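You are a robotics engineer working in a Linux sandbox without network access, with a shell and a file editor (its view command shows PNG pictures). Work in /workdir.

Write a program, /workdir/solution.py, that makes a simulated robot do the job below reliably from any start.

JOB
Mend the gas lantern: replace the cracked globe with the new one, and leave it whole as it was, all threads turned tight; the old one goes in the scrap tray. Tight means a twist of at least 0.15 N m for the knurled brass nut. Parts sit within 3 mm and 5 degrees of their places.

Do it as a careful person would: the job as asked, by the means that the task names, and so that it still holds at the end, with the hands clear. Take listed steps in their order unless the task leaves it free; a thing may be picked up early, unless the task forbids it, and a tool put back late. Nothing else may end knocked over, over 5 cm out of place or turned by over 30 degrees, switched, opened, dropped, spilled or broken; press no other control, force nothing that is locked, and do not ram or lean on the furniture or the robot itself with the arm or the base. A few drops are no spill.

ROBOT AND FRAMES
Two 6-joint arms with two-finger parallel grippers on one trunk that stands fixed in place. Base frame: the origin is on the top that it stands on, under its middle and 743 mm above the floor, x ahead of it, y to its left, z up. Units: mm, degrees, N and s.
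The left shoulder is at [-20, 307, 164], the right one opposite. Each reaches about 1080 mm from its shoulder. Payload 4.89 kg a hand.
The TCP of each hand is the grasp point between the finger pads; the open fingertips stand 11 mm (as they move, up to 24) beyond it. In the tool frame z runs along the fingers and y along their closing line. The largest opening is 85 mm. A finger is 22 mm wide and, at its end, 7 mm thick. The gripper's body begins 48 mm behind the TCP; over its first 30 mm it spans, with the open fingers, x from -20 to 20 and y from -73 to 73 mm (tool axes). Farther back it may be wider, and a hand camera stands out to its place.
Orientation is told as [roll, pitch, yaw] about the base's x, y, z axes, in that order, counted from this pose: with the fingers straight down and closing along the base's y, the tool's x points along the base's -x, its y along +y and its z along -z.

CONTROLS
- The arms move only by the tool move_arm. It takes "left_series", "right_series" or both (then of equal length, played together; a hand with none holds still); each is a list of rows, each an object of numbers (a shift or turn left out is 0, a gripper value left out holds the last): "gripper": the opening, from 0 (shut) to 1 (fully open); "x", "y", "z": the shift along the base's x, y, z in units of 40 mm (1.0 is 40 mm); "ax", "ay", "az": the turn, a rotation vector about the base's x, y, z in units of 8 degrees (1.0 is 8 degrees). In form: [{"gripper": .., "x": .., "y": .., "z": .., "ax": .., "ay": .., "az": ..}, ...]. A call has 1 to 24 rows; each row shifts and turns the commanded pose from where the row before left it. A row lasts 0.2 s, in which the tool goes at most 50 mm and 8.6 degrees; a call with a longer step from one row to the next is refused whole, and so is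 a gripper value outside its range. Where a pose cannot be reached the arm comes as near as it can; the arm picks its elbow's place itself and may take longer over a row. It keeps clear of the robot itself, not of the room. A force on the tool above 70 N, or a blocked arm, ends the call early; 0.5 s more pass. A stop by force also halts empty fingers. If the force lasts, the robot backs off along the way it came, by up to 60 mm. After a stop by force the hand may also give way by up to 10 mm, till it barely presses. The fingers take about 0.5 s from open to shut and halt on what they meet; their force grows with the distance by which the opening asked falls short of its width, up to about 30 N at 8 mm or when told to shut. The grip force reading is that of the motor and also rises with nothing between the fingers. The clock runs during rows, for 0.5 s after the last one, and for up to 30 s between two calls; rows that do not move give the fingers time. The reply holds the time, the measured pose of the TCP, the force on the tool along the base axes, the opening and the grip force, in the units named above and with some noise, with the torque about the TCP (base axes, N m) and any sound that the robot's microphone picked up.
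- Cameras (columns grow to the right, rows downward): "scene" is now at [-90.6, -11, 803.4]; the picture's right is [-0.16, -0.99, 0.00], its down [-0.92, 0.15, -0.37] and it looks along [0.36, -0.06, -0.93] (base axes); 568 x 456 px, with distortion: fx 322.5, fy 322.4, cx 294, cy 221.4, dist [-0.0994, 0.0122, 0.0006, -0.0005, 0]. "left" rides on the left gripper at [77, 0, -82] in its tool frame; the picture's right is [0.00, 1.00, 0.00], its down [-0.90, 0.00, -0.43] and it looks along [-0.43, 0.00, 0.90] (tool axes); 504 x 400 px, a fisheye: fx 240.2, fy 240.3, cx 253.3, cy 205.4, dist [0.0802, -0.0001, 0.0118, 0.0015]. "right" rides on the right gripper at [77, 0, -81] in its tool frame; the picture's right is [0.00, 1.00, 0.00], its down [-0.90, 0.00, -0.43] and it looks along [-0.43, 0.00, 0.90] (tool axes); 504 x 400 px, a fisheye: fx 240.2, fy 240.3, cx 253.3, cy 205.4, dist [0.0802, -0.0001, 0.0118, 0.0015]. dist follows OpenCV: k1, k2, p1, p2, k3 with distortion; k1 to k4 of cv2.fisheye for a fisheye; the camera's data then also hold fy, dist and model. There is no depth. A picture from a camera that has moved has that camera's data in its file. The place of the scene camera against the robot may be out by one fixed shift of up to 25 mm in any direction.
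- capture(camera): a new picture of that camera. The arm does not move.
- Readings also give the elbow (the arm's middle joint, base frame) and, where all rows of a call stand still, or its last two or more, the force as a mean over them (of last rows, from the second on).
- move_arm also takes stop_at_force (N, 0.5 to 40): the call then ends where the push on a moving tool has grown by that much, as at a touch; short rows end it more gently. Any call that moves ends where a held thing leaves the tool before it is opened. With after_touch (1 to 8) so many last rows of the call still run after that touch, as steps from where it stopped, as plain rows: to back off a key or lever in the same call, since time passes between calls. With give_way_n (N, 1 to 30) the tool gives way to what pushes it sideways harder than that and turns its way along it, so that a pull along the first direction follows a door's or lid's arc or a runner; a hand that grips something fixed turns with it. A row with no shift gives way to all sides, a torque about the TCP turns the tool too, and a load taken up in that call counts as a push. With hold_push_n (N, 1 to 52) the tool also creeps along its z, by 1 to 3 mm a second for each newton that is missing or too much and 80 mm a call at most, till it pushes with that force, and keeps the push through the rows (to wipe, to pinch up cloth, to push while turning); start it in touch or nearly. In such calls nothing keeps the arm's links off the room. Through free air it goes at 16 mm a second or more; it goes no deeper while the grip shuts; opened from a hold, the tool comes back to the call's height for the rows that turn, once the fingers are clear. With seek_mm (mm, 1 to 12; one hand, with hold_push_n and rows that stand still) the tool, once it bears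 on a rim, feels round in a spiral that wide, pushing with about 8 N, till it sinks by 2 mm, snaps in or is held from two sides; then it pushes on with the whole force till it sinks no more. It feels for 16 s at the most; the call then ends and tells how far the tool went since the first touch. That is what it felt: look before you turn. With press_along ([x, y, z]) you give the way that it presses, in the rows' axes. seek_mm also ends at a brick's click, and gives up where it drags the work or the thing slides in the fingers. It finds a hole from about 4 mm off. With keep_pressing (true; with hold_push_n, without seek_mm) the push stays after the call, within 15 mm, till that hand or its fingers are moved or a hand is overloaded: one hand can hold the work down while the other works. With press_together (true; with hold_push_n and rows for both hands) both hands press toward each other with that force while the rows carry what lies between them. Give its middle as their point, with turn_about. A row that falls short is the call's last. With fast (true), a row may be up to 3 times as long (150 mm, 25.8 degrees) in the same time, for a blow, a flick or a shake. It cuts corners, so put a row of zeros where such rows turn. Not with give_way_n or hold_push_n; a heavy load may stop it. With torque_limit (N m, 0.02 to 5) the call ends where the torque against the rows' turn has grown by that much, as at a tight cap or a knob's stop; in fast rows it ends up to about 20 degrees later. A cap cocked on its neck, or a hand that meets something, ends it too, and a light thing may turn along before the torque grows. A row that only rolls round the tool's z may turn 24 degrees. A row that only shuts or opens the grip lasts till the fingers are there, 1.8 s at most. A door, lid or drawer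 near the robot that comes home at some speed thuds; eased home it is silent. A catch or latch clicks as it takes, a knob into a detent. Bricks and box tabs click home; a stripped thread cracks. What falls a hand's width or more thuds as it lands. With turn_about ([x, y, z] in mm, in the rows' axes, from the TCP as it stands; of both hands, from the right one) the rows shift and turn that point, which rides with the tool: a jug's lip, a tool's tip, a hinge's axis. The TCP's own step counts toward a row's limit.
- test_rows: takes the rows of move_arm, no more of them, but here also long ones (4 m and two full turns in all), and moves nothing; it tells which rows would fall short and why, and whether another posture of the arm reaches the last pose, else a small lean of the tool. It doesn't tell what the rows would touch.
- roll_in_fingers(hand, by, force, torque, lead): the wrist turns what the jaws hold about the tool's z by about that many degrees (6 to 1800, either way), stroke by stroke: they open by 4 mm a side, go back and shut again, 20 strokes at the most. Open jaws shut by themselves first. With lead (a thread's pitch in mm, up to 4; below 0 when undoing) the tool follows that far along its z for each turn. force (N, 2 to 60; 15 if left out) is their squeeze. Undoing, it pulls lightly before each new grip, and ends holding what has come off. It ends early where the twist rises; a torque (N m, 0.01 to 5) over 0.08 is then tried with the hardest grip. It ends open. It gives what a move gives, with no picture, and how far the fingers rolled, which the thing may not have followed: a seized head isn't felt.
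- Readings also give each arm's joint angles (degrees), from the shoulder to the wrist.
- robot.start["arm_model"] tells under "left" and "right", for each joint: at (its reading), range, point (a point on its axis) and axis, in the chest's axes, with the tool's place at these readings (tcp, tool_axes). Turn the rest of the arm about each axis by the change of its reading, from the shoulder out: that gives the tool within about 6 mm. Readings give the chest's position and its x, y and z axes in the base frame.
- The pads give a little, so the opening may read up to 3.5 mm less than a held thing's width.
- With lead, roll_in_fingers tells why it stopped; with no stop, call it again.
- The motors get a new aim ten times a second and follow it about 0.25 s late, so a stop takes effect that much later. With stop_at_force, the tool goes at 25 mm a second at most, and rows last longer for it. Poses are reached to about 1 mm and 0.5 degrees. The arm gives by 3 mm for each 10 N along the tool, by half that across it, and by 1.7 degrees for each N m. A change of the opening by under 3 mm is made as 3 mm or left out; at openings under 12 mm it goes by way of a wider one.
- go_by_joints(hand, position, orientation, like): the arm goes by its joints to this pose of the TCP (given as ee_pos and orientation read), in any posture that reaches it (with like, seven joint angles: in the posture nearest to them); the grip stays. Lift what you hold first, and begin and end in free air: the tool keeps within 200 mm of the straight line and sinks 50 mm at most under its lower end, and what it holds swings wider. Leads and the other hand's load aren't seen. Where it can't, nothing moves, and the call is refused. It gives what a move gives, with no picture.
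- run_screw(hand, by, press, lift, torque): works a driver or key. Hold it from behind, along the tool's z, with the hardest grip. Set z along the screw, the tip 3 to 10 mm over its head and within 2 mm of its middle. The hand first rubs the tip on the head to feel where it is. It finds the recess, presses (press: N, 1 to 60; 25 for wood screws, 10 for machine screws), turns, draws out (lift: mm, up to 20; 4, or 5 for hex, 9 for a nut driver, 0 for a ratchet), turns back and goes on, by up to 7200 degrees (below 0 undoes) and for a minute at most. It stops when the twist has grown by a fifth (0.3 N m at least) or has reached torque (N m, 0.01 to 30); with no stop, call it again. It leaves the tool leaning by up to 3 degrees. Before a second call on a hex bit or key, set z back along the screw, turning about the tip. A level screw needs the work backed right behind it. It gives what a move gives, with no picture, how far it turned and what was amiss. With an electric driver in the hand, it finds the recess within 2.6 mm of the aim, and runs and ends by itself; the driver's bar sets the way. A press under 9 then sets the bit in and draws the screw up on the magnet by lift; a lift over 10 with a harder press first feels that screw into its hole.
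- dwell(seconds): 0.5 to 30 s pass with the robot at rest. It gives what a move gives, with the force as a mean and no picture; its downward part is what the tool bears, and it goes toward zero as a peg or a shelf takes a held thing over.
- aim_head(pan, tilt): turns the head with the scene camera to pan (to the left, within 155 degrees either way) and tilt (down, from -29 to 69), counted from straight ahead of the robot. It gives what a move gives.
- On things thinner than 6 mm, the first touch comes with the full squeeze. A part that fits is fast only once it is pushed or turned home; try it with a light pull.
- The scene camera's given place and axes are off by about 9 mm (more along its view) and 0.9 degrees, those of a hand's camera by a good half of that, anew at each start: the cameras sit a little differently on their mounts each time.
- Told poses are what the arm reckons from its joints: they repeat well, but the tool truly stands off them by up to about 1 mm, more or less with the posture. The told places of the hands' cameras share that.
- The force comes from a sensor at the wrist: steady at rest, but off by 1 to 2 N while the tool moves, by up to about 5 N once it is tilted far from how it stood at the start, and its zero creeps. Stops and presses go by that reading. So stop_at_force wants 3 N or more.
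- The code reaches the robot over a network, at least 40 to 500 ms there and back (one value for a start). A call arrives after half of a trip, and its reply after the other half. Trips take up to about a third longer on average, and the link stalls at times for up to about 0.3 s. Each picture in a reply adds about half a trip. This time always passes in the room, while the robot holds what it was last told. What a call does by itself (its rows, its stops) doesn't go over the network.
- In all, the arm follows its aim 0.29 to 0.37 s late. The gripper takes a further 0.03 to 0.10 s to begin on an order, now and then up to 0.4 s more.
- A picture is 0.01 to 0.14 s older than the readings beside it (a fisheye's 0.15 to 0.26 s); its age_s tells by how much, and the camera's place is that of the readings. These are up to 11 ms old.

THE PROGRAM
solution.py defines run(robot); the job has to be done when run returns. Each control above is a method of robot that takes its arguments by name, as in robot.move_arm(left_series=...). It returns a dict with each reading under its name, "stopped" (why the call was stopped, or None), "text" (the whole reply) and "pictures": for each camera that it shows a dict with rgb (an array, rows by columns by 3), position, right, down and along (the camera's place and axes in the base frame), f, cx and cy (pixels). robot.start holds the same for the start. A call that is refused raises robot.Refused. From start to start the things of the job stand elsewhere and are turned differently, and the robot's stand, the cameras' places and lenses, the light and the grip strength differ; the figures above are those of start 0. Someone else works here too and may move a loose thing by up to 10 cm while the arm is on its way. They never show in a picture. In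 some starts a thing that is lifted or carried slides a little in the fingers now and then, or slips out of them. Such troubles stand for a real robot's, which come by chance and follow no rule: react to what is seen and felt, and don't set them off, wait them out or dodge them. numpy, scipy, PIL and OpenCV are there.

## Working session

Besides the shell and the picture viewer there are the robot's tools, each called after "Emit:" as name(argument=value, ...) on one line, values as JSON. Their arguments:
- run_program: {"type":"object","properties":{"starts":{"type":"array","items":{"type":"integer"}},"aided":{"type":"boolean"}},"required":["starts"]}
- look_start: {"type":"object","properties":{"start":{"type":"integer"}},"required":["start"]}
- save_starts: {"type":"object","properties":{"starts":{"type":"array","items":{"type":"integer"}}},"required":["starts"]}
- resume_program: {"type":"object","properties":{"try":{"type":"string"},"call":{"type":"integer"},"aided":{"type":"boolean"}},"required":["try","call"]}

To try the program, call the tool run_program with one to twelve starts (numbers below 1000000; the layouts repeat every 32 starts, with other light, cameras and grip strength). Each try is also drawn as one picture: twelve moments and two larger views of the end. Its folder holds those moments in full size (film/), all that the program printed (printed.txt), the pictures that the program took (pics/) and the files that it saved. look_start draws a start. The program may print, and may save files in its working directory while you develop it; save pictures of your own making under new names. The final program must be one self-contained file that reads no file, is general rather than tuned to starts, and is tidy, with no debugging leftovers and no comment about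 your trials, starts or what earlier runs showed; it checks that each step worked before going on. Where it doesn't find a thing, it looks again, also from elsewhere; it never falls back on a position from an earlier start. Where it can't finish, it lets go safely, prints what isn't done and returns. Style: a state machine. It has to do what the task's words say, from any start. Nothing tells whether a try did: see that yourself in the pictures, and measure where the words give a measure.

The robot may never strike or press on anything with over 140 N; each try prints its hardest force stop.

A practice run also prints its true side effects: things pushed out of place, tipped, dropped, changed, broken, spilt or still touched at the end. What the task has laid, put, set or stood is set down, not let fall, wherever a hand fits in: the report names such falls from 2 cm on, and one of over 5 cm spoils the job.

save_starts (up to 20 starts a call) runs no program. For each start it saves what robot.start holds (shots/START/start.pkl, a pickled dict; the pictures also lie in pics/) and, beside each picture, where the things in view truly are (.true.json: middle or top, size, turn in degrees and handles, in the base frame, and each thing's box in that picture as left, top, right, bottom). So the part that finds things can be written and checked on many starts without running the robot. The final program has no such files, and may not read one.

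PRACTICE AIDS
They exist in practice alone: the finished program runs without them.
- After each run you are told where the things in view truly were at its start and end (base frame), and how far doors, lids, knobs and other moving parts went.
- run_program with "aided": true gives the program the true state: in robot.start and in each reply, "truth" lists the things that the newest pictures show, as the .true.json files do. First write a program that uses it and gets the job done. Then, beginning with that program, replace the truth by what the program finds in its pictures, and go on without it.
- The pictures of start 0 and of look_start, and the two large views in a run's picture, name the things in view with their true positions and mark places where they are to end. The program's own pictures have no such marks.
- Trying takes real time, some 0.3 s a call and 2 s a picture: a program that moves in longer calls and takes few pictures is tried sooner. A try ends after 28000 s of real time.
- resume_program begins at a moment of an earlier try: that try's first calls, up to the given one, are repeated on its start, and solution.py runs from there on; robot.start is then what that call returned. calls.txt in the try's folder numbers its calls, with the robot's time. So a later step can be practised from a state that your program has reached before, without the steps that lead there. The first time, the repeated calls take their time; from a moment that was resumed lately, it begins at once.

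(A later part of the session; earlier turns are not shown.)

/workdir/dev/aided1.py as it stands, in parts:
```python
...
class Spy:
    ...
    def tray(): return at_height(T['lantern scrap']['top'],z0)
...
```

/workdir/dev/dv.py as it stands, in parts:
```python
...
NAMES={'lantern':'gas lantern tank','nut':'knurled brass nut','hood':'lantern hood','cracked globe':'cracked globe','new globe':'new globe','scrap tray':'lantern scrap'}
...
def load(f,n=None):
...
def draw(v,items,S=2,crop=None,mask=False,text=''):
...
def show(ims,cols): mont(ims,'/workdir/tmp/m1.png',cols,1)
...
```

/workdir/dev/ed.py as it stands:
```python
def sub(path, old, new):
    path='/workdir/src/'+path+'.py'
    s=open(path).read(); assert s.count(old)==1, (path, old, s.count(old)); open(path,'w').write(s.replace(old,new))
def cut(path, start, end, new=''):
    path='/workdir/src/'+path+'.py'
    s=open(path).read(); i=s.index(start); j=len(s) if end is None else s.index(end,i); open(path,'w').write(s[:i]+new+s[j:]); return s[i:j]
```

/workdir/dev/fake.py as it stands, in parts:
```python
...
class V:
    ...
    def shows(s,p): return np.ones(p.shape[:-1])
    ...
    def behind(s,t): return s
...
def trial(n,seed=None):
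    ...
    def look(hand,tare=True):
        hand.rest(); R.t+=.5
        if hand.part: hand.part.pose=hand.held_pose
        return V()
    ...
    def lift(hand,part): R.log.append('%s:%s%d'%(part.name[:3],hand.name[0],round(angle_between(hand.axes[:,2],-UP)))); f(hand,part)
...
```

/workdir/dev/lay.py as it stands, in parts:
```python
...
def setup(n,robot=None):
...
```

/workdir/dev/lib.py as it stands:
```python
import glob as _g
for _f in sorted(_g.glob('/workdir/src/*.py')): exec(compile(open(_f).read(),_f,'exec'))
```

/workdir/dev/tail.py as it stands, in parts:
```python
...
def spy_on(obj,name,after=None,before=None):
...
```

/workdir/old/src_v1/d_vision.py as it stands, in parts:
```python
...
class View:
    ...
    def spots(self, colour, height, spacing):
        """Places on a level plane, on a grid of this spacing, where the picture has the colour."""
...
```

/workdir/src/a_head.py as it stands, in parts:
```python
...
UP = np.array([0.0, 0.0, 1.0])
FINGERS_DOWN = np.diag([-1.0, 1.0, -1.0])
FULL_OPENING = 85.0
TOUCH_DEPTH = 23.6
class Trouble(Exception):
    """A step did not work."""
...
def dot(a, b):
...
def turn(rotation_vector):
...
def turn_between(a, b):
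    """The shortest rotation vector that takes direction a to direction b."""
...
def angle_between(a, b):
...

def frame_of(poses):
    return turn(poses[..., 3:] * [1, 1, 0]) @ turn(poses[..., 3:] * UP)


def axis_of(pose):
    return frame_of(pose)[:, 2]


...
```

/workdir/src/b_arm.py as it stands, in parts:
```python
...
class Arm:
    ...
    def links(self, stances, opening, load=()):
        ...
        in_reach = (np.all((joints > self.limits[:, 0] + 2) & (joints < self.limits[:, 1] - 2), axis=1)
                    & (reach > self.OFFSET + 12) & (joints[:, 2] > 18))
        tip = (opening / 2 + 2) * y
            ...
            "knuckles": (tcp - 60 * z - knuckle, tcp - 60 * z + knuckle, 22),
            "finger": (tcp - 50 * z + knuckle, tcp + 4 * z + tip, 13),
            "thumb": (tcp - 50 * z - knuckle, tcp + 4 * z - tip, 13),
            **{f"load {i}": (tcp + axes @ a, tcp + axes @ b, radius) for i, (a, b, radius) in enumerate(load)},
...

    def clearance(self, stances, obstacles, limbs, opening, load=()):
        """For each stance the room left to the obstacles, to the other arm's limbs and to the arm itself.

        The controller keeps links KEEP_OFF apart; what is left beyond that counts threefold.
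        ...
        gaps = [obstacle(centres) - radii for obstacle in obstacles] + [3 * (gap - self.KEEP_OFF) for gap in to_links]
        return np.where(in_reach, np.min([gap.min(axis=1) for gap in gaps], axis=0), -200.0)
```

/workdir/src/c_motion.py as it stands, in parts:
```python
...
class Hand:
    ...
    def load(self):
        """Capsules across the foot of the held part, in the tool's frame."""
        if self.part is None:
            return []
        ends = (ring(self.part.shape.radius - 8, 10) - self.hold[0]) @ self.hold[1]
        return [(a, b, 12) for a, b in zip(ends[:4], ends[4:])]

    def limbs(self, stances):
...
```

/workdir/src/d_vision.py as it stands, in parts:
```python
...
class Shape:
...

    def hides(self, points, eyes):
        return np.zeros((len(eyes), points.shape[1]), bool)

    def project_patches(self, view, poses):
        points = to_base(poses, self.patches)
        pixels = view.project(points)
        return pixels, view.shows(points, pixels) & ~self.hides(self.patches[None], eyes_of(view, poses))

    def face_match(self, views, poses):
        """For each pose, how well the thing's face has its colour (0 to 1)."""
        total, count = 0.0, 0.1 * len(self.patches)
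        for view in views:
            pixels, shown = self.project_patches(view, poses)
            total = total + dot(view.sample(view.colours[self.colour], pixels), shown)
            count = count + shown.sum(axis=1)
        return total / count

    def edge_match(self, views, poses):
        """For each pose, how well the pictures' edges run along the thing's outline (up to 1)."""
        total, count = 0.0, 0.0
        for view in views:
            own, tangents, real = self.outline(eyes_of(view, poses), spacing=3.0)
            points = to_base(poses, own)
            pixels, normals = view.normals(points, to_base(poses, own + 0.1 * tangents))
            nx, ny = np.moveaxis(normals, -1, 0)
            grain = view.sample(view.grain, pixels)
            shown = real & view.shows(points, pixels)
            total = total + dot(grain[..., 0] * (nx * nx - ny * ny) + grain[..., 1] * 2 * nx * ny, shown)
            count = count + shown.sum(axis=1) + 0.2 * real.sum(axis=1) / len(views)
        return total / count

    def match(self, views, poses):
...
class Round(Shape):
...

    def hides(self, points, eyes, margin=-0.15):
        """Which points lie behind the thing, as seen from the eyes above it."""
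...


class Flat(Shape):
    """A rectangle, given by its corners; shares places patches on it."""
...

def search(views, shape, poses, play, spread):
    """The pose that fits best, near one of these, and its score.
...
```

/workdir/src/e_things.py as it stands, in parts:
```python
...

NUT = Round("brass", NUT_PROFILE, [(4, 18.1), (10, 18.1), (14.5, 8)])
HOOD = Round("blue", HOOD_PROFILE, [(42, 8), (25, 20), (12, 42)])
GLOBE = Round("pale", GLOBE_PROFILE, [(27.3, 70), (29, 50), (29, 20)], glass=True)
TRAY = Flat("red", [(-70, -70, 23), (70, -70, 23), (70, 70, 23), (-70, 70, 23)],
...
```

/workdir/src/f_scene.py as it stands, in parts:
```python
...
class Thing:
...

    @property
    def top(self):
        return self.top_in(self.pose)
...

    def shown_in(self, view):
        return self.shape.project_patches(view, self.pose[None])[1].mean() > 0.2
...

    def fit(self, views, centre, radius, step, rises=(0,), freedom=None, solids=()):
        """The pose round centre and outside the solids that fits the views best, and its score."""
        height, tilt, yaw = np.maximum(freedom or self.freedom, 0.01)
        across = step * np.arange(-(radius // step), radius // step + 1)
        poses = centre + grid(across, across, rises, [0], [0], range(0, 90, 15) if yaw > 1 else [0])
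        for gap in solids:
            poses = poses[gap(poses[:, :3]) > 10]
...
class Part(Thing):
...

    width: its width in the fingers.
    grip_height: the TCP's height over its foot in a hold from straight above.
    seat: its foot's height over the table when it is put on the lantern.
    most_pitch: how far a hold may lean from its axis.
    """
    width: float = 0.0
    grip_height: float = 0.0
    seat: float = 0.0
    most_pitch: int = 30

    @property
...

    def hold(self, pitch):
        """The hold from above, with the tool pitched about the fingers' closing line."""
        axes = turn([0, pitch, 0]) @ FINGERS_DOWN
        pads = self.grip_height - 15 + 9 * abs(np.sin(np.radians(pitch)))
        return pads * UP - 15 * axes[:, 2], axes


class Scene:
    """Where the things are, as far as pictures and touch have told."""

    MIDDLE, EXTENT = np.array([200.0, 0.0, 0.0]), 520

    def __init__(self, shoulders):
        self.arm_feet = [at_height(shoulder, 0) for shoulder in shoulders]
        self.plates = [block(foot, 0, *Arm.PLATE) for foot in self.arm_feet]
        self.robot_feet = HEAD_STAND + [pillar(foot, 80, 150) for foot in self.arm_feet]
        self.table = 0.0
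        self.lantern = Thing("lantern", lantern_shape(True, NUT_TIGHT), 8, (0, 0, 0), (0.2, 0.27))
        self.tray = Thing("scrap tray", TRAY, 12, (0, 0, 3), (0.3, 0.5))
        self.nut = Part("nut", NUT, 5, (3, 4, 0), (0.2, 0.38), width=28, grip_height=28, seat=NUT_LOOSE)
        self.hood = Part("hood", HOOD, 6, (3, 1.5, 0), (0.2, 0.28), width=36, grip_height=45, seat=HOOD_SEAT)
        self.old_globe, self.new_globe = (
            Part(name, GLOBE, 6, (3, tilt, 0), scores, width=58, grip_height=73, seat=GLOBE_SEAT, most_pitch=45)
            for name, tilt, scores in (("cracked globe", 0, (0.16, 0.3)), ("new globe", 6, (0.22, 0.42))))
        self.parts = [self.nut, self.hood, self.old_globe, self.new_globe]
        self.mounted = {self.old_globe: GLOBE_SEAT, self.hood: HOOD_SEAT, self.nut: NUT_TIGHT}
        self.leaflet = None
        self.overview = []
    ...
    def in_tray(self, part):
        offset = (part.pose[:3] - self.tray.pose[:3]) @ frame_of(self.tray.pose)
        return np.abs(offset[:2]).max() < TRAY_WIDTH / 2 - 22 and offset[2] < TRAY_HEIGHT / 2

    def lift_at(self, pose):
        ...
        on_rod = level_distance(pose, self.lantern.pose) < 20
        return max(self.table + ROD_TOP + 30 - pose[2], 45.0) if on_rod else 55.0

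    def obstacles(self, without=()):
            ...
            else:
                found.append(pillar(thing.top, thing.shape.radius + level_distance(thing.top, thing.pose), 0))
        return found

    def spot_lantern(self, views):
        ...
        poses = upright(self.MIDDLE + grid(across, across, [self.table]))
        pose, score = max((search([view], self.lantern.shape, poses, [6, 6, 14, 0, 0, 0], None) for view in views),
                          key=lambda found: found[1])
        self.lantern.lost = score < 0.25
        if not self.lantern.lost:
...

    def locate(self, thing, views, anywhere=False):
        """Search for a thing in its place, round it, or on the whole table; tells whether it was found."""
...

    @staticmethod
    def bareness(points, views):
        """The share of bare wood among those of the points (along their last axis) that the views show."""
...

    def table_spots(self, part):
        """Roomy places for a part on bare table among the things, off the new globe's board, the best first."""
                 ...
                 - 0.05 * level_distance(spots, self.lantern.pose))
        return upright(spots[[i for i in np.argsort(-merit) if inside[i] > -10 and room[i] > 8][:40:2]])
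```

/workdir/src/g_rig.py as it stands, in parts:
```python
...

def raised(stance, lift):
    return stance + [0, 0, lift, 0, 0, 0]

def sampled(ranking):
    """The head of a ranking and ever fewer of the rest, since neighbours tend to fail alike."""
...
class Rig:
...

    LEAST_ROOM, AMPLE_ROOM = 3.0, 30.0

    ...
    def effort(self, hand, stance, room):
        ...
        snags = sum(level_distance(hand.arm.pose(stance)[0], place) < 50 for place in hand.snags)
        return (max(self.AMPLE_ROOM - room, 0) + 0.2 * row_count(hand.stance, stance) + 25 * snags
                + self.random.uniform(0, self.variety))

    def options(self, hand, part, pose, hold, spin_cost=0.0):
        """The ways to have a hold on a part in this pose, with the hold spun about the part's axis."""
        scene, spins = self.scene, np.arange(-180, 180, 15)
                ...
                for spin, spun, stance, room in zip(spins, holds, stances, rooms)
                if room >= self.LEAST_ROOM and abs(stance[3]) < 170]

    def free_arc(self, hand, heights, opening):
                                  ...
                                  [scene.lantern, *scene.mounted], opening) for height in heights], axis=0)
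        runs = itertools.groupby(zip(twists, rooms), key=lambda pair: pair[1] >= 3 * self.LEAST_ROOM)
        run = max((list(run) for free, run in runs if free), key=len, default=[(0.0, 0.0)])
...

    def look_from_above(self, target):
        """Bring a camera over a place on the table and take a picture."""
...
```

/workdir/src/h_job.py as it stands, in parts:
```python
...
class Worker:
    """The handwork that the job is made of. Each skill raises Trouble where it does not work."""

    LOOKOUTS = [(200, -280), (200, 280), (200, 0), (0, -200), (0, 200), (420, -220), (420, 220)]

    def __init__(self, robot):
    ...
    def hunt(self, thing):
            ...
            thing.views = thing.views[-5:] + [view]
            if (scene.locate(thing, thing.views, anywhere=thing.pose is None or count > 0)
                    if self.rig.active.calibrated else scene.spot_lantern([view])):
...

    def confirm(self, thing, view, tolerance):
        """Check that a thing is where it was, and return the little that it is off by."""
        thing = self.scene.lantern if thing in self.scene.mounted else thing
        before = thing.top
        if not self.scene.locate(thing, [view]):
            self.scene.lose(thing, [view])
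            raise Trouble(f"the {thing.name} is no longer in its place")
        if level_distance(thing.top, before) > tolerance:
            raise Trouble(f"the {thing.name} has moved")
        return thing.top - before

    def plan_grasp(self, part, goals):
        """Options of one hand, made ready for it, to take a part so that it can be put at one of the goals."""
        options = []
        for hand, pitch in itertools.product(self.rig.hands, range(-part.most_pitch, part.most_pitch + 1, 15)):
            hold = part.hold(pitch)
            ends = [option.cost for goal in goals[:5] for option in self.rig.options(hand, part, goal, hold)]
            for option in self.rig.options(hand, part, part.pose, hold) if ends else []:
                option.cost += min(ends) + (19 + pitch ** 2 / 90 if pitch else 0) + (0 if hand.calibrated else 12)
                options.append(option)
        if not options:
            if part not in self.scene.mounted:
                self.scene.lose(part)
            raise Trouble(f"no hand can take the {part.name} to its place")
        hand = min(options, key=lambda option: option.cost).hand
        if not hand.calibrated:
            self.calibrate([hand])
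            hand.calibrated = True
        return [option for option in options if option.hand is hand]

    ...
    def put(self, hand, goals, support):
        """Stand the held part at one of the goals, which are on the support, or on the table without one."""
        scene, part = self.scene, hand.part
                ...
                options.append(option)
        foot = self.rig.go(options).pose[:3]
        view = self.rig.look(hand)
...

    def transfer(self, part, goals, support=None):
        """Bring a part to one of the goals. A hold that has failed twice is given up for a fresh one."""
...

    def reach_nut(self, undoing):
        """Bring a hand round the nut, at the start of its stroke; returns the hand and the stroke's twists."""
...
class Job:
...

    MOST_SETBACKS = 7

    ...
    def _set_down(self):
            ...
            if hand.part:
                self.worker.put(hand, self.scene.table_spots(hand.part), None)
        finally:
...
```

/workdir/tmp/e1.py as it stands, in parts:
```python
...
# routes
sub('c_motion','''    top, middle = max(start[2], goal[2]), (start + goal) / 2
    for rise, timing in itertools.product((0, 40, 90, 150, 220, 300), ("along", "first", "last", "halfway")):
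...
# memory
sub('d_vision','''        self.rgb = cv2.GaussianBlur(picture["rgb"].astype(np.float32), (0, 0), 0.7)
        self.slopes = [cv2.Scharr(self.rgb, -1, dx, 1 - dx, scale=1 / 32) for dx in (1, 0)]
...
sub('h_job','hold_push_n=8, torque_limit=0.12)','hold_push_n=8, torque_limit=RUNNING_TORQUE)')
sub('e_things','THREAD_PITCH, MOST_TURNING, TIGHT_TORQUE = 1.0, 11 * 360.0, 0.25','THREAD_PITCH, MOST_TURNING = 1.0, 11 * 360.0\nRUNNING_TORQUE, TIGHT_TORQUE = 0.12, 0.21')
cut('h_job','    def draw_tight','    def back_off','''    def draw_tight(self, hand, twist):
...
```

```bash
cd /workdir && rm -rf old/src_v3 && cp -r src old/src_v3 && cd dev && python - <<'E'
from ed import *
# geometry
sub('a_head','''def axis_of(pose):
    return frame_of(pose)[:, 2]
''','''def axis_of(poses):
    return frame_of(poses)[..., 2]


def tilt_of(pose):
    return angle_between(axis_of(pose), UP)
''')
# arm
sub('b_arm','''                    & (reach > self.OFFSET + 12) & (joints[:, 2] > 18))''','''                    & (reach > self.OFFSET + 12) & (joints[:, 2] > 18) & (np.abs(joints[:, 4] - 90) < 65))''')
sub('b_arm','tcp + 4 * z + tip, 13)','tcp + 6 * z + tip, 11)')
sub('b_arm','tcp + 4 * z - tip, 13)','tcp + 6 * z - tip, 11)')
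sub('b_arm','''        """For each stance the room left to the obstacles, to the other arm's limbs and to the arm itself.
''','''        """For each stance the room left to the obstacles, the table, the other arm's limbs and the arm itself.
''')
sub('b_arm','''        return np.where(in_reach, np.min(''','''        gaps.append(3 * (centres[..., 2] - radii - self.PLATE[2])[:, order < list(links).index("finger")])
        return np.where(in_reach, np.min(''')
# hand
sub('c_motion','''        """Capsules across the foot of the held part, in the tool's frame."""
        if self.part is None:
            return []
        ends = (ring(self.part.shape.radius - 8, 10) - self.hold[0]) @ self.hold[1]
        return [(a, b, 12) for a, b in zip(ends[:4], ends[4:])]
''','''        """Capsules across the foot of the held part and round its middle, in the tool's frame."""
        if self.part is None:
            return []
        shape, (position, axes) = self.part.shape, self.hold
        ends, middle = (ring(shape.radius - 8, 10) - position) @ axes, (shape.height / 2 * UP - position) @ axes
        return [(a, b, 12) for a, b in zip(ends[:4], ends[4:])] + [(middle, middle, self.part.width / 2)]

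    @property
    def pitch(self):
        """How far the hold leans from the held part's axis."""
        return angle_between(self.hold[1][:, 2], -UP)
''')
# vision
cut('d_vision','''    def hides(self, points, eyes, margin=-0.15):''','''class Flat(Shape):''','''    def hides(self, points, eyes):
        """Which points lie behind the thing, as seen from the eyes."""
        sight = eyes[:, None] - points + 1e-9
        hidden = np.zeros(sight.shape[:2], bool)
        for radius, height in self.profile:
            rise = height - points[..., 2]
            share = rise / sight[..., 2]
            crossing = np.hypot(*(points[..., i] + share * sight[..., i] for i in (0, 1)))
            hidden |= (np.abs(rise) > 0.1) & (share > 0) & (crossing < radius - 0.15)
        return hidden

    def middle(self, poses):
        return poses[..., :3] + self.height / 2 * axis_of(poses)

    def span(self, poses):
        """The z of the thing's lowest and of its highest point."""
        axes = axis_of(poses)[..., None, :]
        centres = poses[..., 2:3] + self.profile[:, 1] * axes[..., 2]
        slants = self.profile[:, 0] * np.hypot(axes[..., 0], axes[..., 1])
        return (centres - slants).min(axis=-1), (centres + slants).max(axis=-1)

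    def resting(self, places, tilt, directions):
        """Poses in which the thing rests on these places, with its top tilted toward these directions."""
        poses = upright(places, directions)
        poses[..., 3:5] = tilt * compass(poses[..., 5] + 90)[..., :2]
        poses[..., :2] -= (self.middle(poses) - places)[..., :2]
        poses[..., 2] += places[..., 2] - self.span(poses)[0]
        return poses


''')
sub('e_things','''NUT = Round("brass", NUT_PROFILE, [(4, 18.1), (10, 18.1), (14.5, 8)])
HOOD = Round("blue", HOOD_PROFILE, [(42, 8), (25, 20), (12, 42)])
''','''NUT = Round("brass", [(3.2, 0, 1), (13.2, 0, 0)] + NUT_PROFILE, [(1.5, 18.1), (9, 18.1), (14.5, 8), (9, 0)])
HOOD = Round("blue", [(29.5, 0, 1), (46.5, 0, 0)] + HOOD_PROFILE, [(42, 8), (25, 20), (12, 42), (38, 0)])
''')
# scene
sub('f_scene','''    most_pitch: how far a hold may lean from its axis.
''','''    rests: the tilts at which it can lie after a fall.
    disturbed: it has fallen or been moved since it was last put down.
''')
sub('f_scene','''    most_pitch: int = 30
''','''    rests: tuple = ()
    disturbed: bool = False
''')
sub('f_scene','''    width: its width in the fingers.
''','''    width, opening: its width in the fingers, and how far they open to go round it.
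''')
sub('f_scene','''    width: float = 0.0
''','''    width: float = 0.0
    opening: float = 0.0
''')
cut('f_scene','''    @property
    def opening(self):''','''class Scene:''','''    def hold(self, pitch):
        """The hold from above, with the tool pitched about the fingers' closing line."""
        axes = turn([0, pitch, 0]) @ FINGERS_DOWN
        pads = self.grip_height - 18 + (9 if abs(pitch) <= 90 else -9) * abs(axes[0, 2])
        return pads * UP - 18 * axes[:, 2], axes

    def fallen_fits(self, views, place):
        """Fits near a place in each of the ways that the part can stand or lie."""
        fits = [self.fit(views, upright(place), 0.7 * self.shape.radius, 0.7 * self.step)]
        for tilt in self.rests:
            for directions in np.arange(0, 360, 15).reshape(4, -1) if tilt < 180 else [0]:
                fits.append(self.fit(views, self.shape.resting(place, tilt, directions), 0.7 * self.shape.radius,
                                     0.7 * self.step, freedom=(3, 5, 0)))
        return fits


''')
sub('f_scene','''        """The pose round centre and outside the solids that fits the views best, and its score."""''','''        """The pose round the centres and outside the solids that fits the views best, and its score."""''')
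sub('f_scene','def fit(self, views, centre, radius','def fit(self, views, centres, radius')
sub('f_scene','''        poses = centre + grid(across, across, rises, [0], [0], range(0, 90, 15) if yaw > 1 else [0])
''','''        offsets = grid(across, across, rises, [0], [0], range(0, 90, 15) if yaw > 1 else [0])
        poses = (centres + offsets[:, None]).reshape(-1, 6)
''')
cut('f_scene','''        self.nut = Part("nut"''','''        self.parts = [''','''        self.nut = Part("nut", NUT, 5, (3, 4, 0), (0.2, 0.38),
                        width=28, opening=48, grip_height=28, seat=NUT_LOOSE, rests=(90, 180))
        self.hood = Part("hood", HOOD, 6, (3, 1.5, 0), (0.2, 0.28),
                         width=36, opening=80, grip_height=45, seat=HOOD_SEAT, rests=(126, 180))
        self.old_globe, self.new_globe = (
            Part(name, GLOBE, 6, (3, tilt, 0), scores, width=58, opening=82, grip_height=73, seat=GLOBE_SEAT, rests=(90,))
            for name, tilt, scores in (("cracked globe", 0, (0.16, 0.3)), ("new globe", 6, (0.22, 0.42))))
''')
sub('f_scene','''        offset = (part.pose[:3] - self.tray.pose[:3]) @ frame_of(self.tray.pose)
        return np.abs(offset[:2]).max() < TRAY_WIDTH / 2 - 22 and offset[2] < TRAY_HEIGHT / 2
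''','''        offset = (part.shape.middle(part.pose) - self.tray.pose[:3]) @ frame_of(self.tray.pose)
        return np.abs(offset[:2]).max() < TRAY_WIDTH / 2 - 22
''')
sub('f_scene','''if on_rod else 55.0''','''if on_rod else 55 + 45 * np.sin(np.radians(tilt_of(pose)))''')
sub('f_scene','''                found.append(pillar(thing.top, thing.shape.radius + level_distance(thing.top, thing.pose), 0))
''','''                middle = at_height(thing.shape.middle(thing.pose), thing.shape.span(thing.pose)[1])
                found.append(pillar(middle, thing.shape.radius + 0.5 * level_distance(thing.top, middle), 0))
''')
cut('f_scene','''    def locate(self, thing''','''    @staticmethod
    def bareness''','''    def fits_of(self, thing, views, anywhere):
        """Fits of a thing in its place, round it, and if wanted on the whole table."""
        fits, areas = [], [(self.MIDDLE, self.EXTENT, thing.step)] if anywhere else []
        if thing.pose is not None:
            low, rises = (thing.shape.span(thing.pose)[0], (0, 5)) if thing in self.parts else (thing.pose[2], (0,))
            fits.append(thing.fit(views, raised(thing.pose, self.table - low), 12, 3, rises))
            areas.append((thing.pose, 130, 0.7 * thing.step))
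        for middle, radius, step in areas:
            place = at_height(middle, self.table)
            fits.append(thing.fit(views, upright(place), radius, step, solids=self.robot_feet))
            if thing in self.parts and thing.lost and thing.disturbed:
                for tilt in thing.rests:
                    lying = thing.shape.resting(place, tilt, range(0, 360, 40) if tilt < 180 else 0)
                    fits.append(thing.fit(views[-2:], lying, radius, 1.4 * step, (0,), (3, 8, 0), self.robot_feet))
        return fits

    def locate(self, thing, views, anywhere=False):
        """Search for a thing in the views; tells whether it was found."""
        others = [other for other in [self.lantern] + self.parts
                  if other is not thing and not other.lost and not (thing is self.lantern and other in self.mounted)]
        clear = [view.behind(self.known(others)) for view in views]
        fits = self.fits_of(thing, clear, anywhere)
        if thing in self.parts and thing.pose is not None:
            if level_distance(thing.pose, self.lantern.pose) < 30:
                fits.append(thing.fit(views, *self.seat_of(thing), 2, 2, freedom=(1, 0, 0)))
            pose, _ = best_fit(fits)
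            thing.disturbed |= thing.moved_to(pose, 12)
            if thing.disturbed:
                fits += thing.fallen_fits(clear, at_height(thing.shape.middle(pose), self.table))
        pose, score = best_fit(fits)
        if score < thing.scores[int(thing.pose is None or thing.moved_to(pose, 12))]:
            return False
        thing.lost, thing.views = False, []
        self.mounted.pop(thing, None)
        if pose[2] - self.table > GLOBE_SEAT - 15:
            self.mounted[thing] = thing.seat
        else:
            thing.pose = self.settled(thing, pose, views) if thing in self.parts else pose
        self.restack()
        return True

    def settled(self, part, pose, views):
        """The pose near a fitted one in which the part rests: on the table, on a board, or leaning on its edge."""
        shape, tilt = part.shape, tilt_of(pose)
        if tilt < 3.5:
            pose = upright(part.top_in(pose) - shape.height * UP, pose[5])
        elif tilt > 45:
            rest, middle = min(part.rests, key=lambda rest: abs(rest - tilt)), shape.middle(pose)
            pose = shape.resting(middle, rest, bearing(axis_of(pose)) if rest < 180 else 0)
            pose[:3] += middle - shape.middle(pose)
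        height = shape.span(pose)[0] - self.table
        bare = self.bareness(at_height(pose, self.table) + ring(shape.radius + 8, count=24), views)
        level = BOARD if height > 2 + 4 * bare and not 3.5 <= tilt <= 45 else 0.0
        level = level if abs(level - height) < BOARD else height
        return part.ranged(pose, views[-1], part.top_in(pose) + (level - height) * UP, UP)

''')
sub('f_scene','''    def shown_in(self, view):''','''    def moved_to(self, pose, tolerance):
        return (level_distance(self.top_in(pose), self.top) > tolerance
                or angle_between(axis_of(pose), axis_of(self.pose)) > 20)

    def shown_in(self, view):''')
sub('f_scene','''        pose, score = max((search([view], self.lantern.shape, poses, [6, 6, 14, 0, 0, 0], None) for view in views),
                          key=lambda found: found[1])
''','''        pose, score = best_fit(search([view], self.lantern.shape, poses, [6, 6, 14, 0, 0, 0], None) for view in views)
''')
sub('d_vision','''def search(views''','''def best_fit(fits):
    return max(fits, key=lambda fit: fit[1])


def search(views''')
r=cut('g_rig','def raised(','def sampled(')
sub('a_head','def frame_of(','''def raised(pose, lift):
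    return pose + [0, 0, lift, 0, 0, 0]


def frame_of(''')
sub('f_scene','def table_spots(self, part):','def table_spots(self, part, lying=False):')
sub('f_scene','''        return upright(spots[[i for i in np.argsort(-merit) if inside[i] > -10 and room[i] > 8][:40:2]])
''','''        best = spots[[i for i in np.argsort(-merit) if inside[i] > -10 and room[i] > 8][:40:2]]
        return part.shape.resting(best, part.rests[0], 75 * np.arange(len(best))) if lying else upright(best)
''')
# rig
sub('g_rig','''    LEAST_ROOM, AMPLE_ROOM = 3.0, 30.0''','''    LEAST_ROOM, SCANT_ROOM, AMPLE_ROOM = -5.0, 5.0, 30.0''')
sub('g_rig','''        return (max(self.AMPLE_ROOM - room, 0) + 0.2 * row_count(hand.stance, stance) + 25 * snags
                + self.random.uniform(0, self.variety))
''','''        return (max(self.AMPLE_ROOM - room, 0) + 10 * max(self.SCANT_ROOM - room, 0) + dot(stance[4:], stance[4:]) / 180
                + 0.2 * row_count(hand.stance, stance) + 25 * snags + self.random.uniform(0, self.variety))
''')
sub('g_rig','''and abs(stance[3]) < 170]''','''and abs(stance[3]) < 170 and abs(tool_at(pose, spun)[1][2, 1]) < 0.2]''')
sub('g_rig','''        """The ways to have a hold on a part in this pose, with the hold spun about the part's axis."""''','''        """The ways to have a hold on a part in this pose: spun about the part's axis, with a level closing line."""''')
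sub('g_rig','pair[1] >= 3 * self.LEAST_ROOM','pair[1] >= self.SCANT_ROOM + 4')
# job
sub('h_job','''        before = thing.top
''','''        before = thing.pose
''')
sub('h_job','''        if level_distance(thing.top, before) > tolerance:
            raise Trouble(f"the {thing.name} has moved")
        return thing.top - before
''','''        if thing.moved_to(before, tolerance):
            raise Trouble(f"the {thing.name} has moved")
        return thing.top - thing.top_in(before)
''')
sub('h_job','''        options = []
        for hand, pitch in itertools.product(self.rig.hands, range(-part.most_pitch, part.most_pitch + 1, 15)):
            hold = part.hold(pitch)
            ends = [option.cost for goal in goals[:5] for option in self.rig.options(hand, part, goal, hold)]
''','''        options = []
        pitches = [pitch for pitch in range(-165, 166, 15) if abs(abs(pitch) - tilt_of(part.pose)) < 61]
        for hand, pitch in itertools.product(self.rig.hands, pitches):
            hold = part.hold(pitch)
            ends = [option.cost for goal in goals[:5] if abs(pitch) - tilt_of(goal) < 91
                    for option in self.rig.options(hand, part, goal, hold)]
''')
sub('h_job','(19 + pitch ** 2 / 90 if pitch else 0)','(19 if pitch else 0)')
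sub('h_job','''        """Stand the held part at one''','''        """Put the held part at one''')
cut('h_job','''        foot = self.rig.go(options).pose[:3]''','''        scene.lose(part)
        hand.let_go''','''        goal = self.rig.go(options).pose
        foot, view = goal[:3], self.rig.look(hand)
        self.measure_hold(hand, view)
        if support and support.shown_in(view.behind([part])):
            foot = foot + self.confirm(support, view, 10)
        goal = pose_of(foot, turn(turn_between(axis_of(part.pose), axis_of(goal))) @ frame_of(part.pose))
        position, axes = tool_at(goal, hand.hold)
        hand.move(at_height(position, hand.aim[2]), axes)
        self.lower(hand, foot[2], 3.0 if support is scene.lantern else 8.0)
        part.pose, part.disturbed = goal, False
''')
cut('h_job','''    def transfer(self''','''    def reach_nut(''','''    def set_down(self, hand):
        """Put the held part on a free place; it is laid on its side where the hold does not let it stand."""
        self.puts_tried = 0
        self.put(hand, self.scene.table_spots(hand.part, lying=hand.pitch > 70), None)

    def take(self, part, goals):
        hand = self.reach(part, self.plan_grasp(part, goals))
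        hand.clamp(part)
        self.lift(hand, part)
        return hand

    def tip_hood(self):
        """The upturned hood is too wide for the fingers: press its brim down so that it lies on its side."""
        rig, hood, options = self.rig, self.scene.hood, []
        for hand, direction in itertools.product(rig.hands, range(0, 360, 30)):
            outward = compass(direction + 180)
            lying = hood.shape.resting(hood.top + 25 * outward, hood.rests[0], direction)
            grasps = [option.cost for pitch in (-90, -75, 75, 90)
                      for option in rig.options(hand, hood, lying, hood.hold(pitch))]
            for twist in (-120, -60, 0, 60, 120):
                start = hood.pose[:3] + 44 * outward + (TOUCH_DEPTH + 4.5) * UP
                stances = [hand.arm.stance_at(start + way, twist) for way in (55 * UP, 0 * UP, 22 * outward - 25 * UP)]
                room = rig.room(hand, stances, [hood]).min()
                cost = rig.effort(hand, stances[1], room) + min(grasps, default=200) + (0 if hand.calibrated else 12)
                options.append(Option(cost, hand, stances))
        options = self.one_handed(options)
        options[0].hand.grip(0)
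        option = rig.go(options)
        hand, shift = option.hand, self.confirm(hood, rig.look(option.hand), 10)
        for stance in option.stances[1:]:
            if hand.feel(hand.arm.pose(stance)[0] + shift, force=8.0):
                raise hand.snag("the hood does not tip")
        self.scene.lose(hood)
        hand.rise()
        self.hunt(hood)

    def transfer(self, part, goals, support=None):
        """Bring a part to one of the goals.

        An upturned part is first laid on its side. A hold that has failed twice is given up for a fresh one.
        """
        hand = self.rig.active
        if hand.part is not part and tilt_of(part.pose) > 150:
            if part is self.scene.hood:
                self.tip_hood()
            else:
                hand = self.take(part, self.scene.table_spots(part, lying=True))
        if hand.part is part and (self.puts_tried >= 2 or hand.pitch > 105):
            self.set_down(hand)
        if hand.part is not part:
            hand = self.take(part, goals)
        self.puts_tried += 1
        self.put(hand, goals, support)

''')
sub('h_job','''to its place")
        hand = min(options''','''to its place")
        return self.one_handed(options)

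    def one_handed(self, options):
        """The options of the hand that has the best one; its camera's mount is measured if need be."""
        hand = min(options''')
sub('h_job','''"""Options of one hand, made ready for it, to take''','''"""Options of one hand to take''')
sub('h_job','''            self.scene.lose(part)
            hand.let_go(part.opening)''','''            part.disturbed = True
            self.scene.lose(part)
            hand.let_go(part.opening)''')
sub('h_job','self.worker.put(hand, self.scene.table_spots(hand.part), None)','self.worker.set_down(hand)')
sub('h_job','MOST_SETBACKS = 7','MOST_SETBACKS = 11')
E
cat > t35.py <<'E'
from dv import *
ims=[]
for run,name,lo,hi,tag in (('020_start97','nut',152,386,'NUT'),('020_start99','nut',273,290,'NUT'),('020_start114','hood',157,330,'HOOD')):
    for f in sorted(glob.glob(f'/workdir/runs/{run}/v*pkl')):
        n=int(os.path.basename(f)[1:4])
        if not lo<n<hi or not(tag in f): continue
        v=load(f); t=v.d['truth'][NAMES[name]]; c=np.array(t['centre'],float); p=v.N[name]
        if not v.shows(c[None])[0] or not v.mount.any(): continue
        p.disturbed=True; t0=time.time()
        F=p.fallen_fits([v],at_height(c+[4,-3,0],v.sc.table)); b,s=best_fit(F)
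        print(run[9:],n,'d%d'%np.linalg.norm(c-v.place),*['%.2f'%x[1] for x in F],'tilt %.0f dir %.0f'%(tilt_of(b),bearing(axis_of(b))),p.shape.middle(b)-c,p.shape.middle(v.sc.settled(p,b,[v]))-c,'%.1fs'%(time.time()-t0))
        r=int(240*1.6*p.shape.radius/np.linalg.norm(c-v.place)); ims.append(cv2.resize(draw(v,[(p.shape,b)],110/r,r),(220,220)))
show(ims,7)
E
python t35.py
```

```text
97 159 d390 0.46 0.27 0.31 0.39 0.34 0.28 tilt 11 dir 21 [ 1.4  0.4 -1.8] [ 1.2  0.3 -2.3] 0.5s
97 319 d171 0.35 0.29 0.33 0.44 0.41 0.30 tilt 88 dir -112 [-0.5 -0.3 -1.4] [ 0.9 -0.1  0.6] 0.5s
97 323 d133 0.26 0.38 0.32 0.48 0.37 0.27 tilt 89 dir -113 [-0.6 -0.1 -0.2] [ 0.6 -0.   0.6] 0.5s
97 330 d370 0.49 0.21 0.34 0.37 0.29 0.31 tilt 8 dir -30 [1.8 1.5 0.2] [ 1.1  1.3 -2.9] 0.5s
97 335 d170 0.35 0.23 0.34 0.41 0.34 0.25 tilt 87 dir -110 [-0.6 -0.6 -1.2] [ 0.6 -0.6  0.6] 0.6s
97 344 d165 0.33 0.44 0.30 0.33 0.29 0.17 tilt 90 dir 63 [ 4.4 -1.3  0.4] [ 4.5 -1.4  0.6] 0.6s
97 381 d169 0.32 0.29 0.19 0.37 0.25 0.24 tilt 94 dir -112 [ 0.5 -0.9 -1.5] [0.7 0.1 0.6] 0.6s
97 385 d131 0.29 0.32 0.25 0.46 0.40 0.32 tilt 93 dir -112 [ 0.3 -1.1 -1.3] [0.8 0.4 0.6] 0.5s
99 280 d368 0.41 0.24 0.44 0.28 0.44 0.27 tilt 92 dir 122 [ 0.2  0.3 -0.6] [0.5 0.2 0.5] 0.5s
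99 285 d176 0.30 0.27 0.29 0.27 0.43 0.23 tilt 89 dir -44 [ 5.5  2.  -1.5] [5.9 2.9 0.5] 0.5s
99 289 d120 0.36 0.39 0.47 0.34 0.40 0.34 tilt 89 dir 119 [ 0.2 -0.7 -0.1] [ 0.4 -0.2  0.5] 0.5s
114 164 d385 0.32 0.27 0.32 0.51 0.47 0.52 tilt 180 dir -178 [-0.6 -1.1 -3.1] [-0.3 -0.3 -1.1] 1.4s
114 231 d166 0.14 0.08 0.15 0.17 0.13 0.28 tilt 180 dir -179 [-0.3 -0.6  0.3] [-0.5 -0.7 -0.1] 1.4s
114 240 d355 0.43 0.35 0.38 0.41 0.38 0.52 tilt 179 dir 4 [ 0.9 -0.5  0.7] [ 0.8 -0.5 -0.1] 1.3s
114 246 d185 0.22 0.14 0.17 0.29 0.21 0.43 tilt 177 dir 179 [-1.1 -0.2 -2.6] [-0.3  0.6 -0.1] 1.4s
114 255 d166 0.15 0.08 0.14 0.20 0.13 0.27 tilt 180 dir -1 [-0.1 -0.5  0.3] [-0.3 -0.7 -0.1] 1.3s
114 262 d355 0.29 0.49 0.49 0.30 0.36 0.51 tilt 179 dir -2 [ 0.1 -0.3 -2.7] [-0.2 -0.7 -0.1] 1.3s
114 266 d384 0.31 0.49 0.35 0.19 0.48 0.51 tilt 179 dir 1 [ 0.4 -0.1 -3.3] [-1.  -0.2 -0.1] 1.4s
114 272 d352 0.32 0.34 0.32 0.38 0.46 0.48 tilt 178 dir -2 [ 0.7 -0.1  0.1] [ 0.7 -0.1 -0.1] 1.4s
114 277 d177 0.22 0.18 0.21 0.36 0.23 0.49 tilt 177 dir 178 [-1.1 -0.4 -2.9] [-0.4  0.7 -0.1] 1.3s
114 314 d149 0.16 0.17 0.16 0.13 0.10 0.37 tilt 180 dir -179 [-0.8  0.9  0.9] [-1.2  0.2 -0.1] 1.4s
114 325 d384 0.32 0.46 0.33 0.20 0.47 0.50 tilt 180 dir 2 [-0.6  0.7 -2.8] [-1.8  0.6 -0.1] 1.3s
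```

View /workdir/tmp/m1.png

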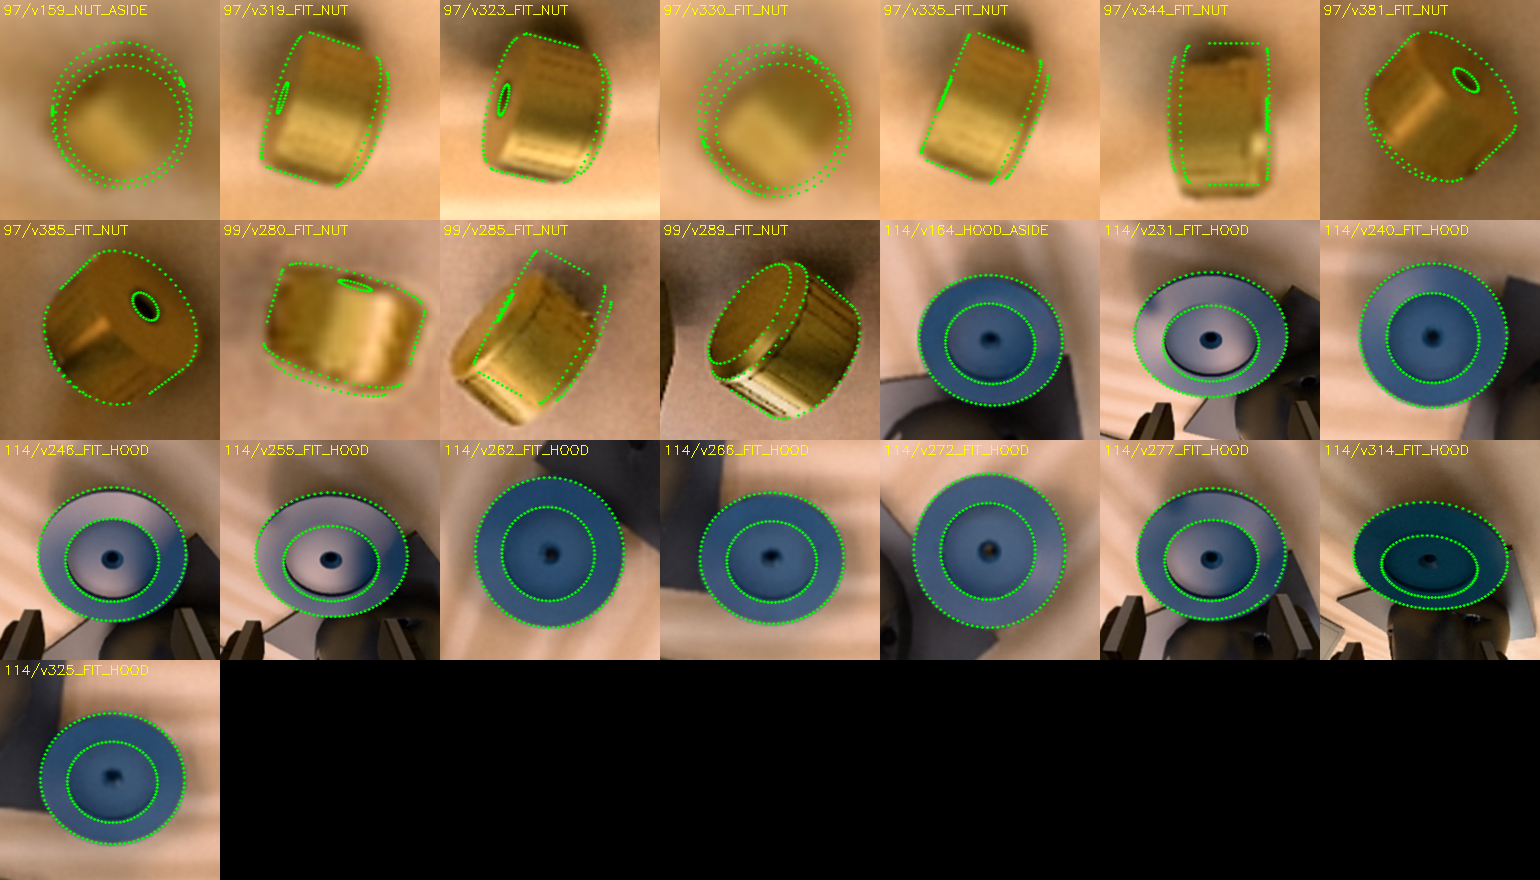

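```bash
cd /workdir/dev && python - <<'E'
from ed import *
sub('f_scene','''    disturbed: it has fallen or been moved since it was last put down.
''','')
sub('f_scene','''    disturbed: bool = False
''','')
sub('f_scene','def fits_of(self, thing, views, anywhere):','def fits_of(self, thing, views, anywhere, fallen):')
sub('f_scene','''            if thing in self.parts and thing.lost and thing.disturbed:
                for tilt in thing.rests:
                    lying = thing.shape.resting(place, tilt, range(0, 360, 40) if tilt < 180 else 0)
                    fits.append(thing.fit(views[-2:], lying, radius, 1.4 * step, (0,), (3, 8, 0), self.robot_feet))
        return fits
''','''            for tilt in thing.rests if fallen else ():
                lying = thing.shape.resting(place, tilt, range(0, 360, 40) if tilt < 180 else 0)
                pose, _ = thing.fit(views[-2:], lying, radius, 1.4 * step, (0,), (3, 8, 0), self.robot_feet)
                fits.append((pose, thing.shape.match(views, pose[None])[0]))
        if fallen:
            fits += thing.fallen_fits(views, at_height(thing.shape.middle(best_fit(fits)[0]), self.table))
        return fits
''')
sub('f_scene','''    def locate(self, thing, views, anywhere=False):
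        """Search for a thing in the views; tells whether it was found."""''','''    def locate(self, thing, views, anywhere=False, fallen=False):
        """Search for a thing, with fallen also for one that lies on its side or head; tells whether it was found."""''')
cut('f_scene','''        fits = self.fits_of(thing, clear, anywhere)''','''        pose, score = best_fit(fits)
        if score''','''        fits = self.fits_of(thing, clear, anywhere, fallen and thing in self.parts)
        if thing in self.parts and thing.pose is not None and level_distance(thing.pose, self.lantern.pose) < 30:
            fits.append(thing.fit(views, *self.seat_of(thing), 2, 2, freedom=(1, 0, 0)))
''')
cut('g_rig','''    def look_from_above''',None,'''    def look_from_above(self, target, side=None):
        """Take a picture of a place on the table from above; with side, from close by and from that bearing."""
        hands = [hand for hand in self.hands if hand.calibrated] or self.hands
        hands = [hand for hand in hands if hand.part] or hands
        target, options = at_height(target, self.scene.table), []
        across, heights = (-80, 0, 80), (400, 480) if self.scene.lantern.lost or hands[0].part else (290, 400)
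        if side is not None:
            across, heights = (-30, 0, 30), (100, 150, 210, 290)
        views = grid(across, across, heights, range(-150, 151, 60))
        for hand in hands:
            if not hand.part and hand.opening < FULL_OPENING - 6:
                hand.grip(FULL_OPENING)
            stances = [hand.arm.stance_at(target + view[:3], view[3]) for view in views]
            for view, stance, room in zip(views, stances, self.room(hand, stances, load=hand.load)):
                if room > 10 and row_count(hand.stance, stance) > 3:
                    cost = self.effort(hand, stance, room) + 0.1 * (np.hypot(*view[:2]) + view[2])
                    if side is not None:
                        cost += 0.2 * view[2] + 0.5 * angle_between(hand.arm.pose(stance)[1][:, 0], compass(side))
                    options.append(Option(cost, hand, [stance]))
        return self.look(self.go(options, [(target, target + 300 * UP, 50)]).hand)
''')
sub('h_job','part.pose, part.disturbed = goal, False','part.pose = goal')
sub('h_job','''            part.disturbed = True
''','')
sub('h_job','anywhere=thing.pose is None or count > 0)','anywhere=thing.pose is None or count > 0, fallen=True)')
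sub('h_job','''        self.puts_tried = 0

    def glance''','''        self.puts_tried, self.wary = 0, False

    def glance''')
sub('h_job','''    """The handwork that the job is made of. Each skill raises Trouble where it does not work."""''','''    """The handwork that the job is made of. Each skill raises Trouble where it does not work.

    wary: something has gone wrong, so a loose part may no longer stand upright.
    """''')
sub('h_job','''        hand.rest()
        if part and not''','''        self.wary = True
        hand.rest()
        if part and not''')
sub('h_job','''    def confirm(self''','''    def study(self, part):
        """See from three sides how a part lies."""
        middle = part.shape.middle(part.pose)
        views = [self.rig.look_from_above(middle, side) for side in (0, 120, 240)]
        if not self.scene.locate(part, views, fallen=True):
            self.scene.lose(part)
            raise Trouble(f"the {part.name} is no longer in its place")
        if level_distance(part.shape.middle(part.pose), middle) > 40:
            raise Trouble(f"the {part.name} has moved")

    def confirm(self''')
sub('h_job','''        self.scene.lose(hood)
        hand.rise()
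        self.hunt(hood)
''','''        hood.pose = option.pose
        hand.rise()
''')
sub('h_job','options.append(Option(cost, hand, stances))','options.append(Option(cost, hand, stances, lying))')
sub('h_job','for way in (55 * UP, 0 * UP','for way in (60 * UP, 0 * UP')
cut('h_job','''    def transfer(self''','''    def reach_nut(''','''    def make_ready(self, part):
        """See how a loose part lies; one that stands on its head is laid on its side."""
        self.study(part)
        if tilt_of(part.pose) > 150:
            if part is self.scene.hood:
                self.tip_hood()
            else:
                self.set_down(self.take(part, self.scene.table_spots(part, lying=True)))
            self.study(part)

    def transfer(self, part, goals, support=None):
        """Bring a part to one of the goals. A hold that cannot serve or has failed twice is given up for another."""
        hand = self.rig.active
        if hand.part is part and (hand.pitch > 105 or self.puts_tried >= 2):
            self.set_down(hand)
        if hand.part is not part:
            if self.wary and part not in self.scene.mounted:
                self.make_ready(part)
            hand = self.take(part, goals)
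        self.puts_tried += 1
        self.put(hand, goals, support)

''')
E
cat > mischief.py <<'E'


def extra(job,R):
    w,sc,rig=job.worker,job.scene,job.rig
    rng=np.random.default_rng(int(abs(R.start['left_ee_pos'][0])*10+abs(R.start['pictures']['left']['rgb'].mean()*100)))
    plan={'fit_globe':[90],'fit_hood':[[126,180],[180]][int(rng.integers(2))],'fit_nut':[90,180]}
    def topple(part,tilt):
        spots=sc.table_spots(part)
        goals=[raised(part.shape.resting(s[:3],tilt,rng.uniform(0,360) if tilt<180 else 0),{90:2,126:4,180:62 if part is sc.hood else 62}[tilt]) for s in spots[:10]]
        for hand in [h for h in rig.hands if h.calibrated]:
            for p in (90,-90):
                hold=part.hold(p); a=rig.options(hand,part,part.pose,hold)
                if a and any(rig.options(hand,part,g,hold) for g in goals):
                    try: w.reach(part,a)
                    except Trouble as t: print('dev',t); w.back_off(); sc.mount(part,part.seat); sc.lantern.lost=False; continue
                    hand.clamp(part); w.lift(hand,part)
                    o=rig.go([o for g in goals for o in rig.options(hand,part,g,hand.hold)])
                    hand.feel(hand.arm.pose(o.stances[1])[0]); part.pose=upright(at_height(o.pose,sc.table)); sc.lose(part)
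                    hand.let_go(part.opening); hand.rise(); return True
        return False
    for name,part in(('fit_globe',sc.new_globe),('fit_hood',sc.hood),('fit_nut',sc.nut)):
        def f(old=getattr(job,name),name=name,part=part):
            nxt=old()
            while plan[name]:
                tilt=plan[name].pop(0); job.setbacks[job.step]=0; rig.variety=0
                if topple(part,tilt): raise Trouble('DEV %d at %d: %s'%(tilt,R.n,R.T[NAMES[part.name]].get('tilt')))
            return nxt
        setattr(job,name,f)
    spy_on(w,'study',lambda r,p:print(' study',R.n,p.name,round(tilt_of(p.pose)),R.T[NAMES[p.name]].get('tilt')))
E
cat > t36.py <<'E'
from lay import *
rng=np.random.default_rng(0)
for n in map(int,sys.argv[1:]):
    w=setup(n); sc=w.scene; rig=w.rig
    for h in rig.hands: h.calibrated=True
    out=''
    for part,tilt in((sc.nut,0),(sc.nut,90),(sc.nut,180),(sc.hood,0),(sc.hood,126),(sc.old_globe,90)):
        keep=dict(sc.mounted); sc.mounted.pop(part); res=[]
        while len(res)<8:
            p=sc.lantern.pose[:3]+rng.uniform(80,250)*compass(rng.uniform(0,360))
            if min(o(p) for o in sc.obstacles([part])+sc.robot_feet)<part.shape.radius+3: continue
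            part.pose=part.shape.resting(p,tilt,rng.uniform(0,360) if tilt<180 else 0)
            try:
                o=min(w.plan_grasp(part,sc.table_spots(part,True) if tilt==180 else sc.seat_of(part)),key=lambda o:o.cost); res.append('%d'%round(angle_between(o.hold[1][:,2],-UP)))
            except Trouble: res.append('X')
        out+=' | '+' '.join(res); sc.mounted=keep; sc.restack()
    print(n,out,flush=True)
E
(OMP_NUM_THREADS=1 python t36.py 1 3 8 > ../tmp/f1.txt 2>&1 & OMP_NUM_THREADS=1 python t36.py 13 18 20 > ../tmp/f2.txt 2>&1; wait); cat ../tmp/f1.txt ../tmp/f2.txt
```

```text
Traceback (most recent call last):
  File "/workdir/dev/t36.py", line 14, in <module>
    o=min(w.plan_grasp(part,sc.table_spots(part,True) if tilt==180 else sc.seat_of(part)),key=lambda o:o.cost); res.append('%d'%round(angle_between(o.hold[1][:,2],-UP)))
                            ~~~~~~~~~~~~~~^^^^^^^^^^^
  File "/workdir/src/f_scene.py", line 272, in table_spots
    merit = (np.minimum(room, 60) + 0.5 * np.minimum(inside, 50) + 200 * self.bareness(patch, self.overview)
                                                                         ~~~~~~~~~~~~~^^^^^^^^^^^^^^^^^^^^^^
  File "/workdir/src/f_scene.py", line 250, in bareness
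    return wood.max(axis=0).sum(axis=-1) / (shown.max(axis=0).sum(axis=-1) + 1)
           ~~~~~~~~^^^^^^^^
ValueError: zero-size array to reduction operation maximum which has no identity
Traceback (most recent call last):
  File "/workdir/dev/t36.py", line 14, in <module>
    o=min(w.plan_grasp(part,sc.table_spots(part,True) if tilt==180 else sc.seat_of(part)),key=lambda o:o.cost); res.append('%d'%round(angle_between(o.hold[1][:,2],-UP)))
                            ~~~~~~~~~~~~~~^^^^^^^^^^^
  File "/workdir/src/f_scene.py", line 272, in table_spots
    merit = (np.minimum(room, 60) + 0.5 * np.minimum(inside, 50) + 200 * self.bareness(patch, self.overview)
                                                                         ~~~~~~~~~~~~~^^^^^^^^^^^^^^^^^^^^^^
  File "/workdir/src/f_scene.py", line 250, in bareness
    return wood.max(axis=0).sum(axis=-1) / (shown.max(axis=0).sum(axis=-1) + 1)
           ~~~~~~~~^^^^^^^^
ValueError: zero-size array to reduction operation maximum which has no identity
```

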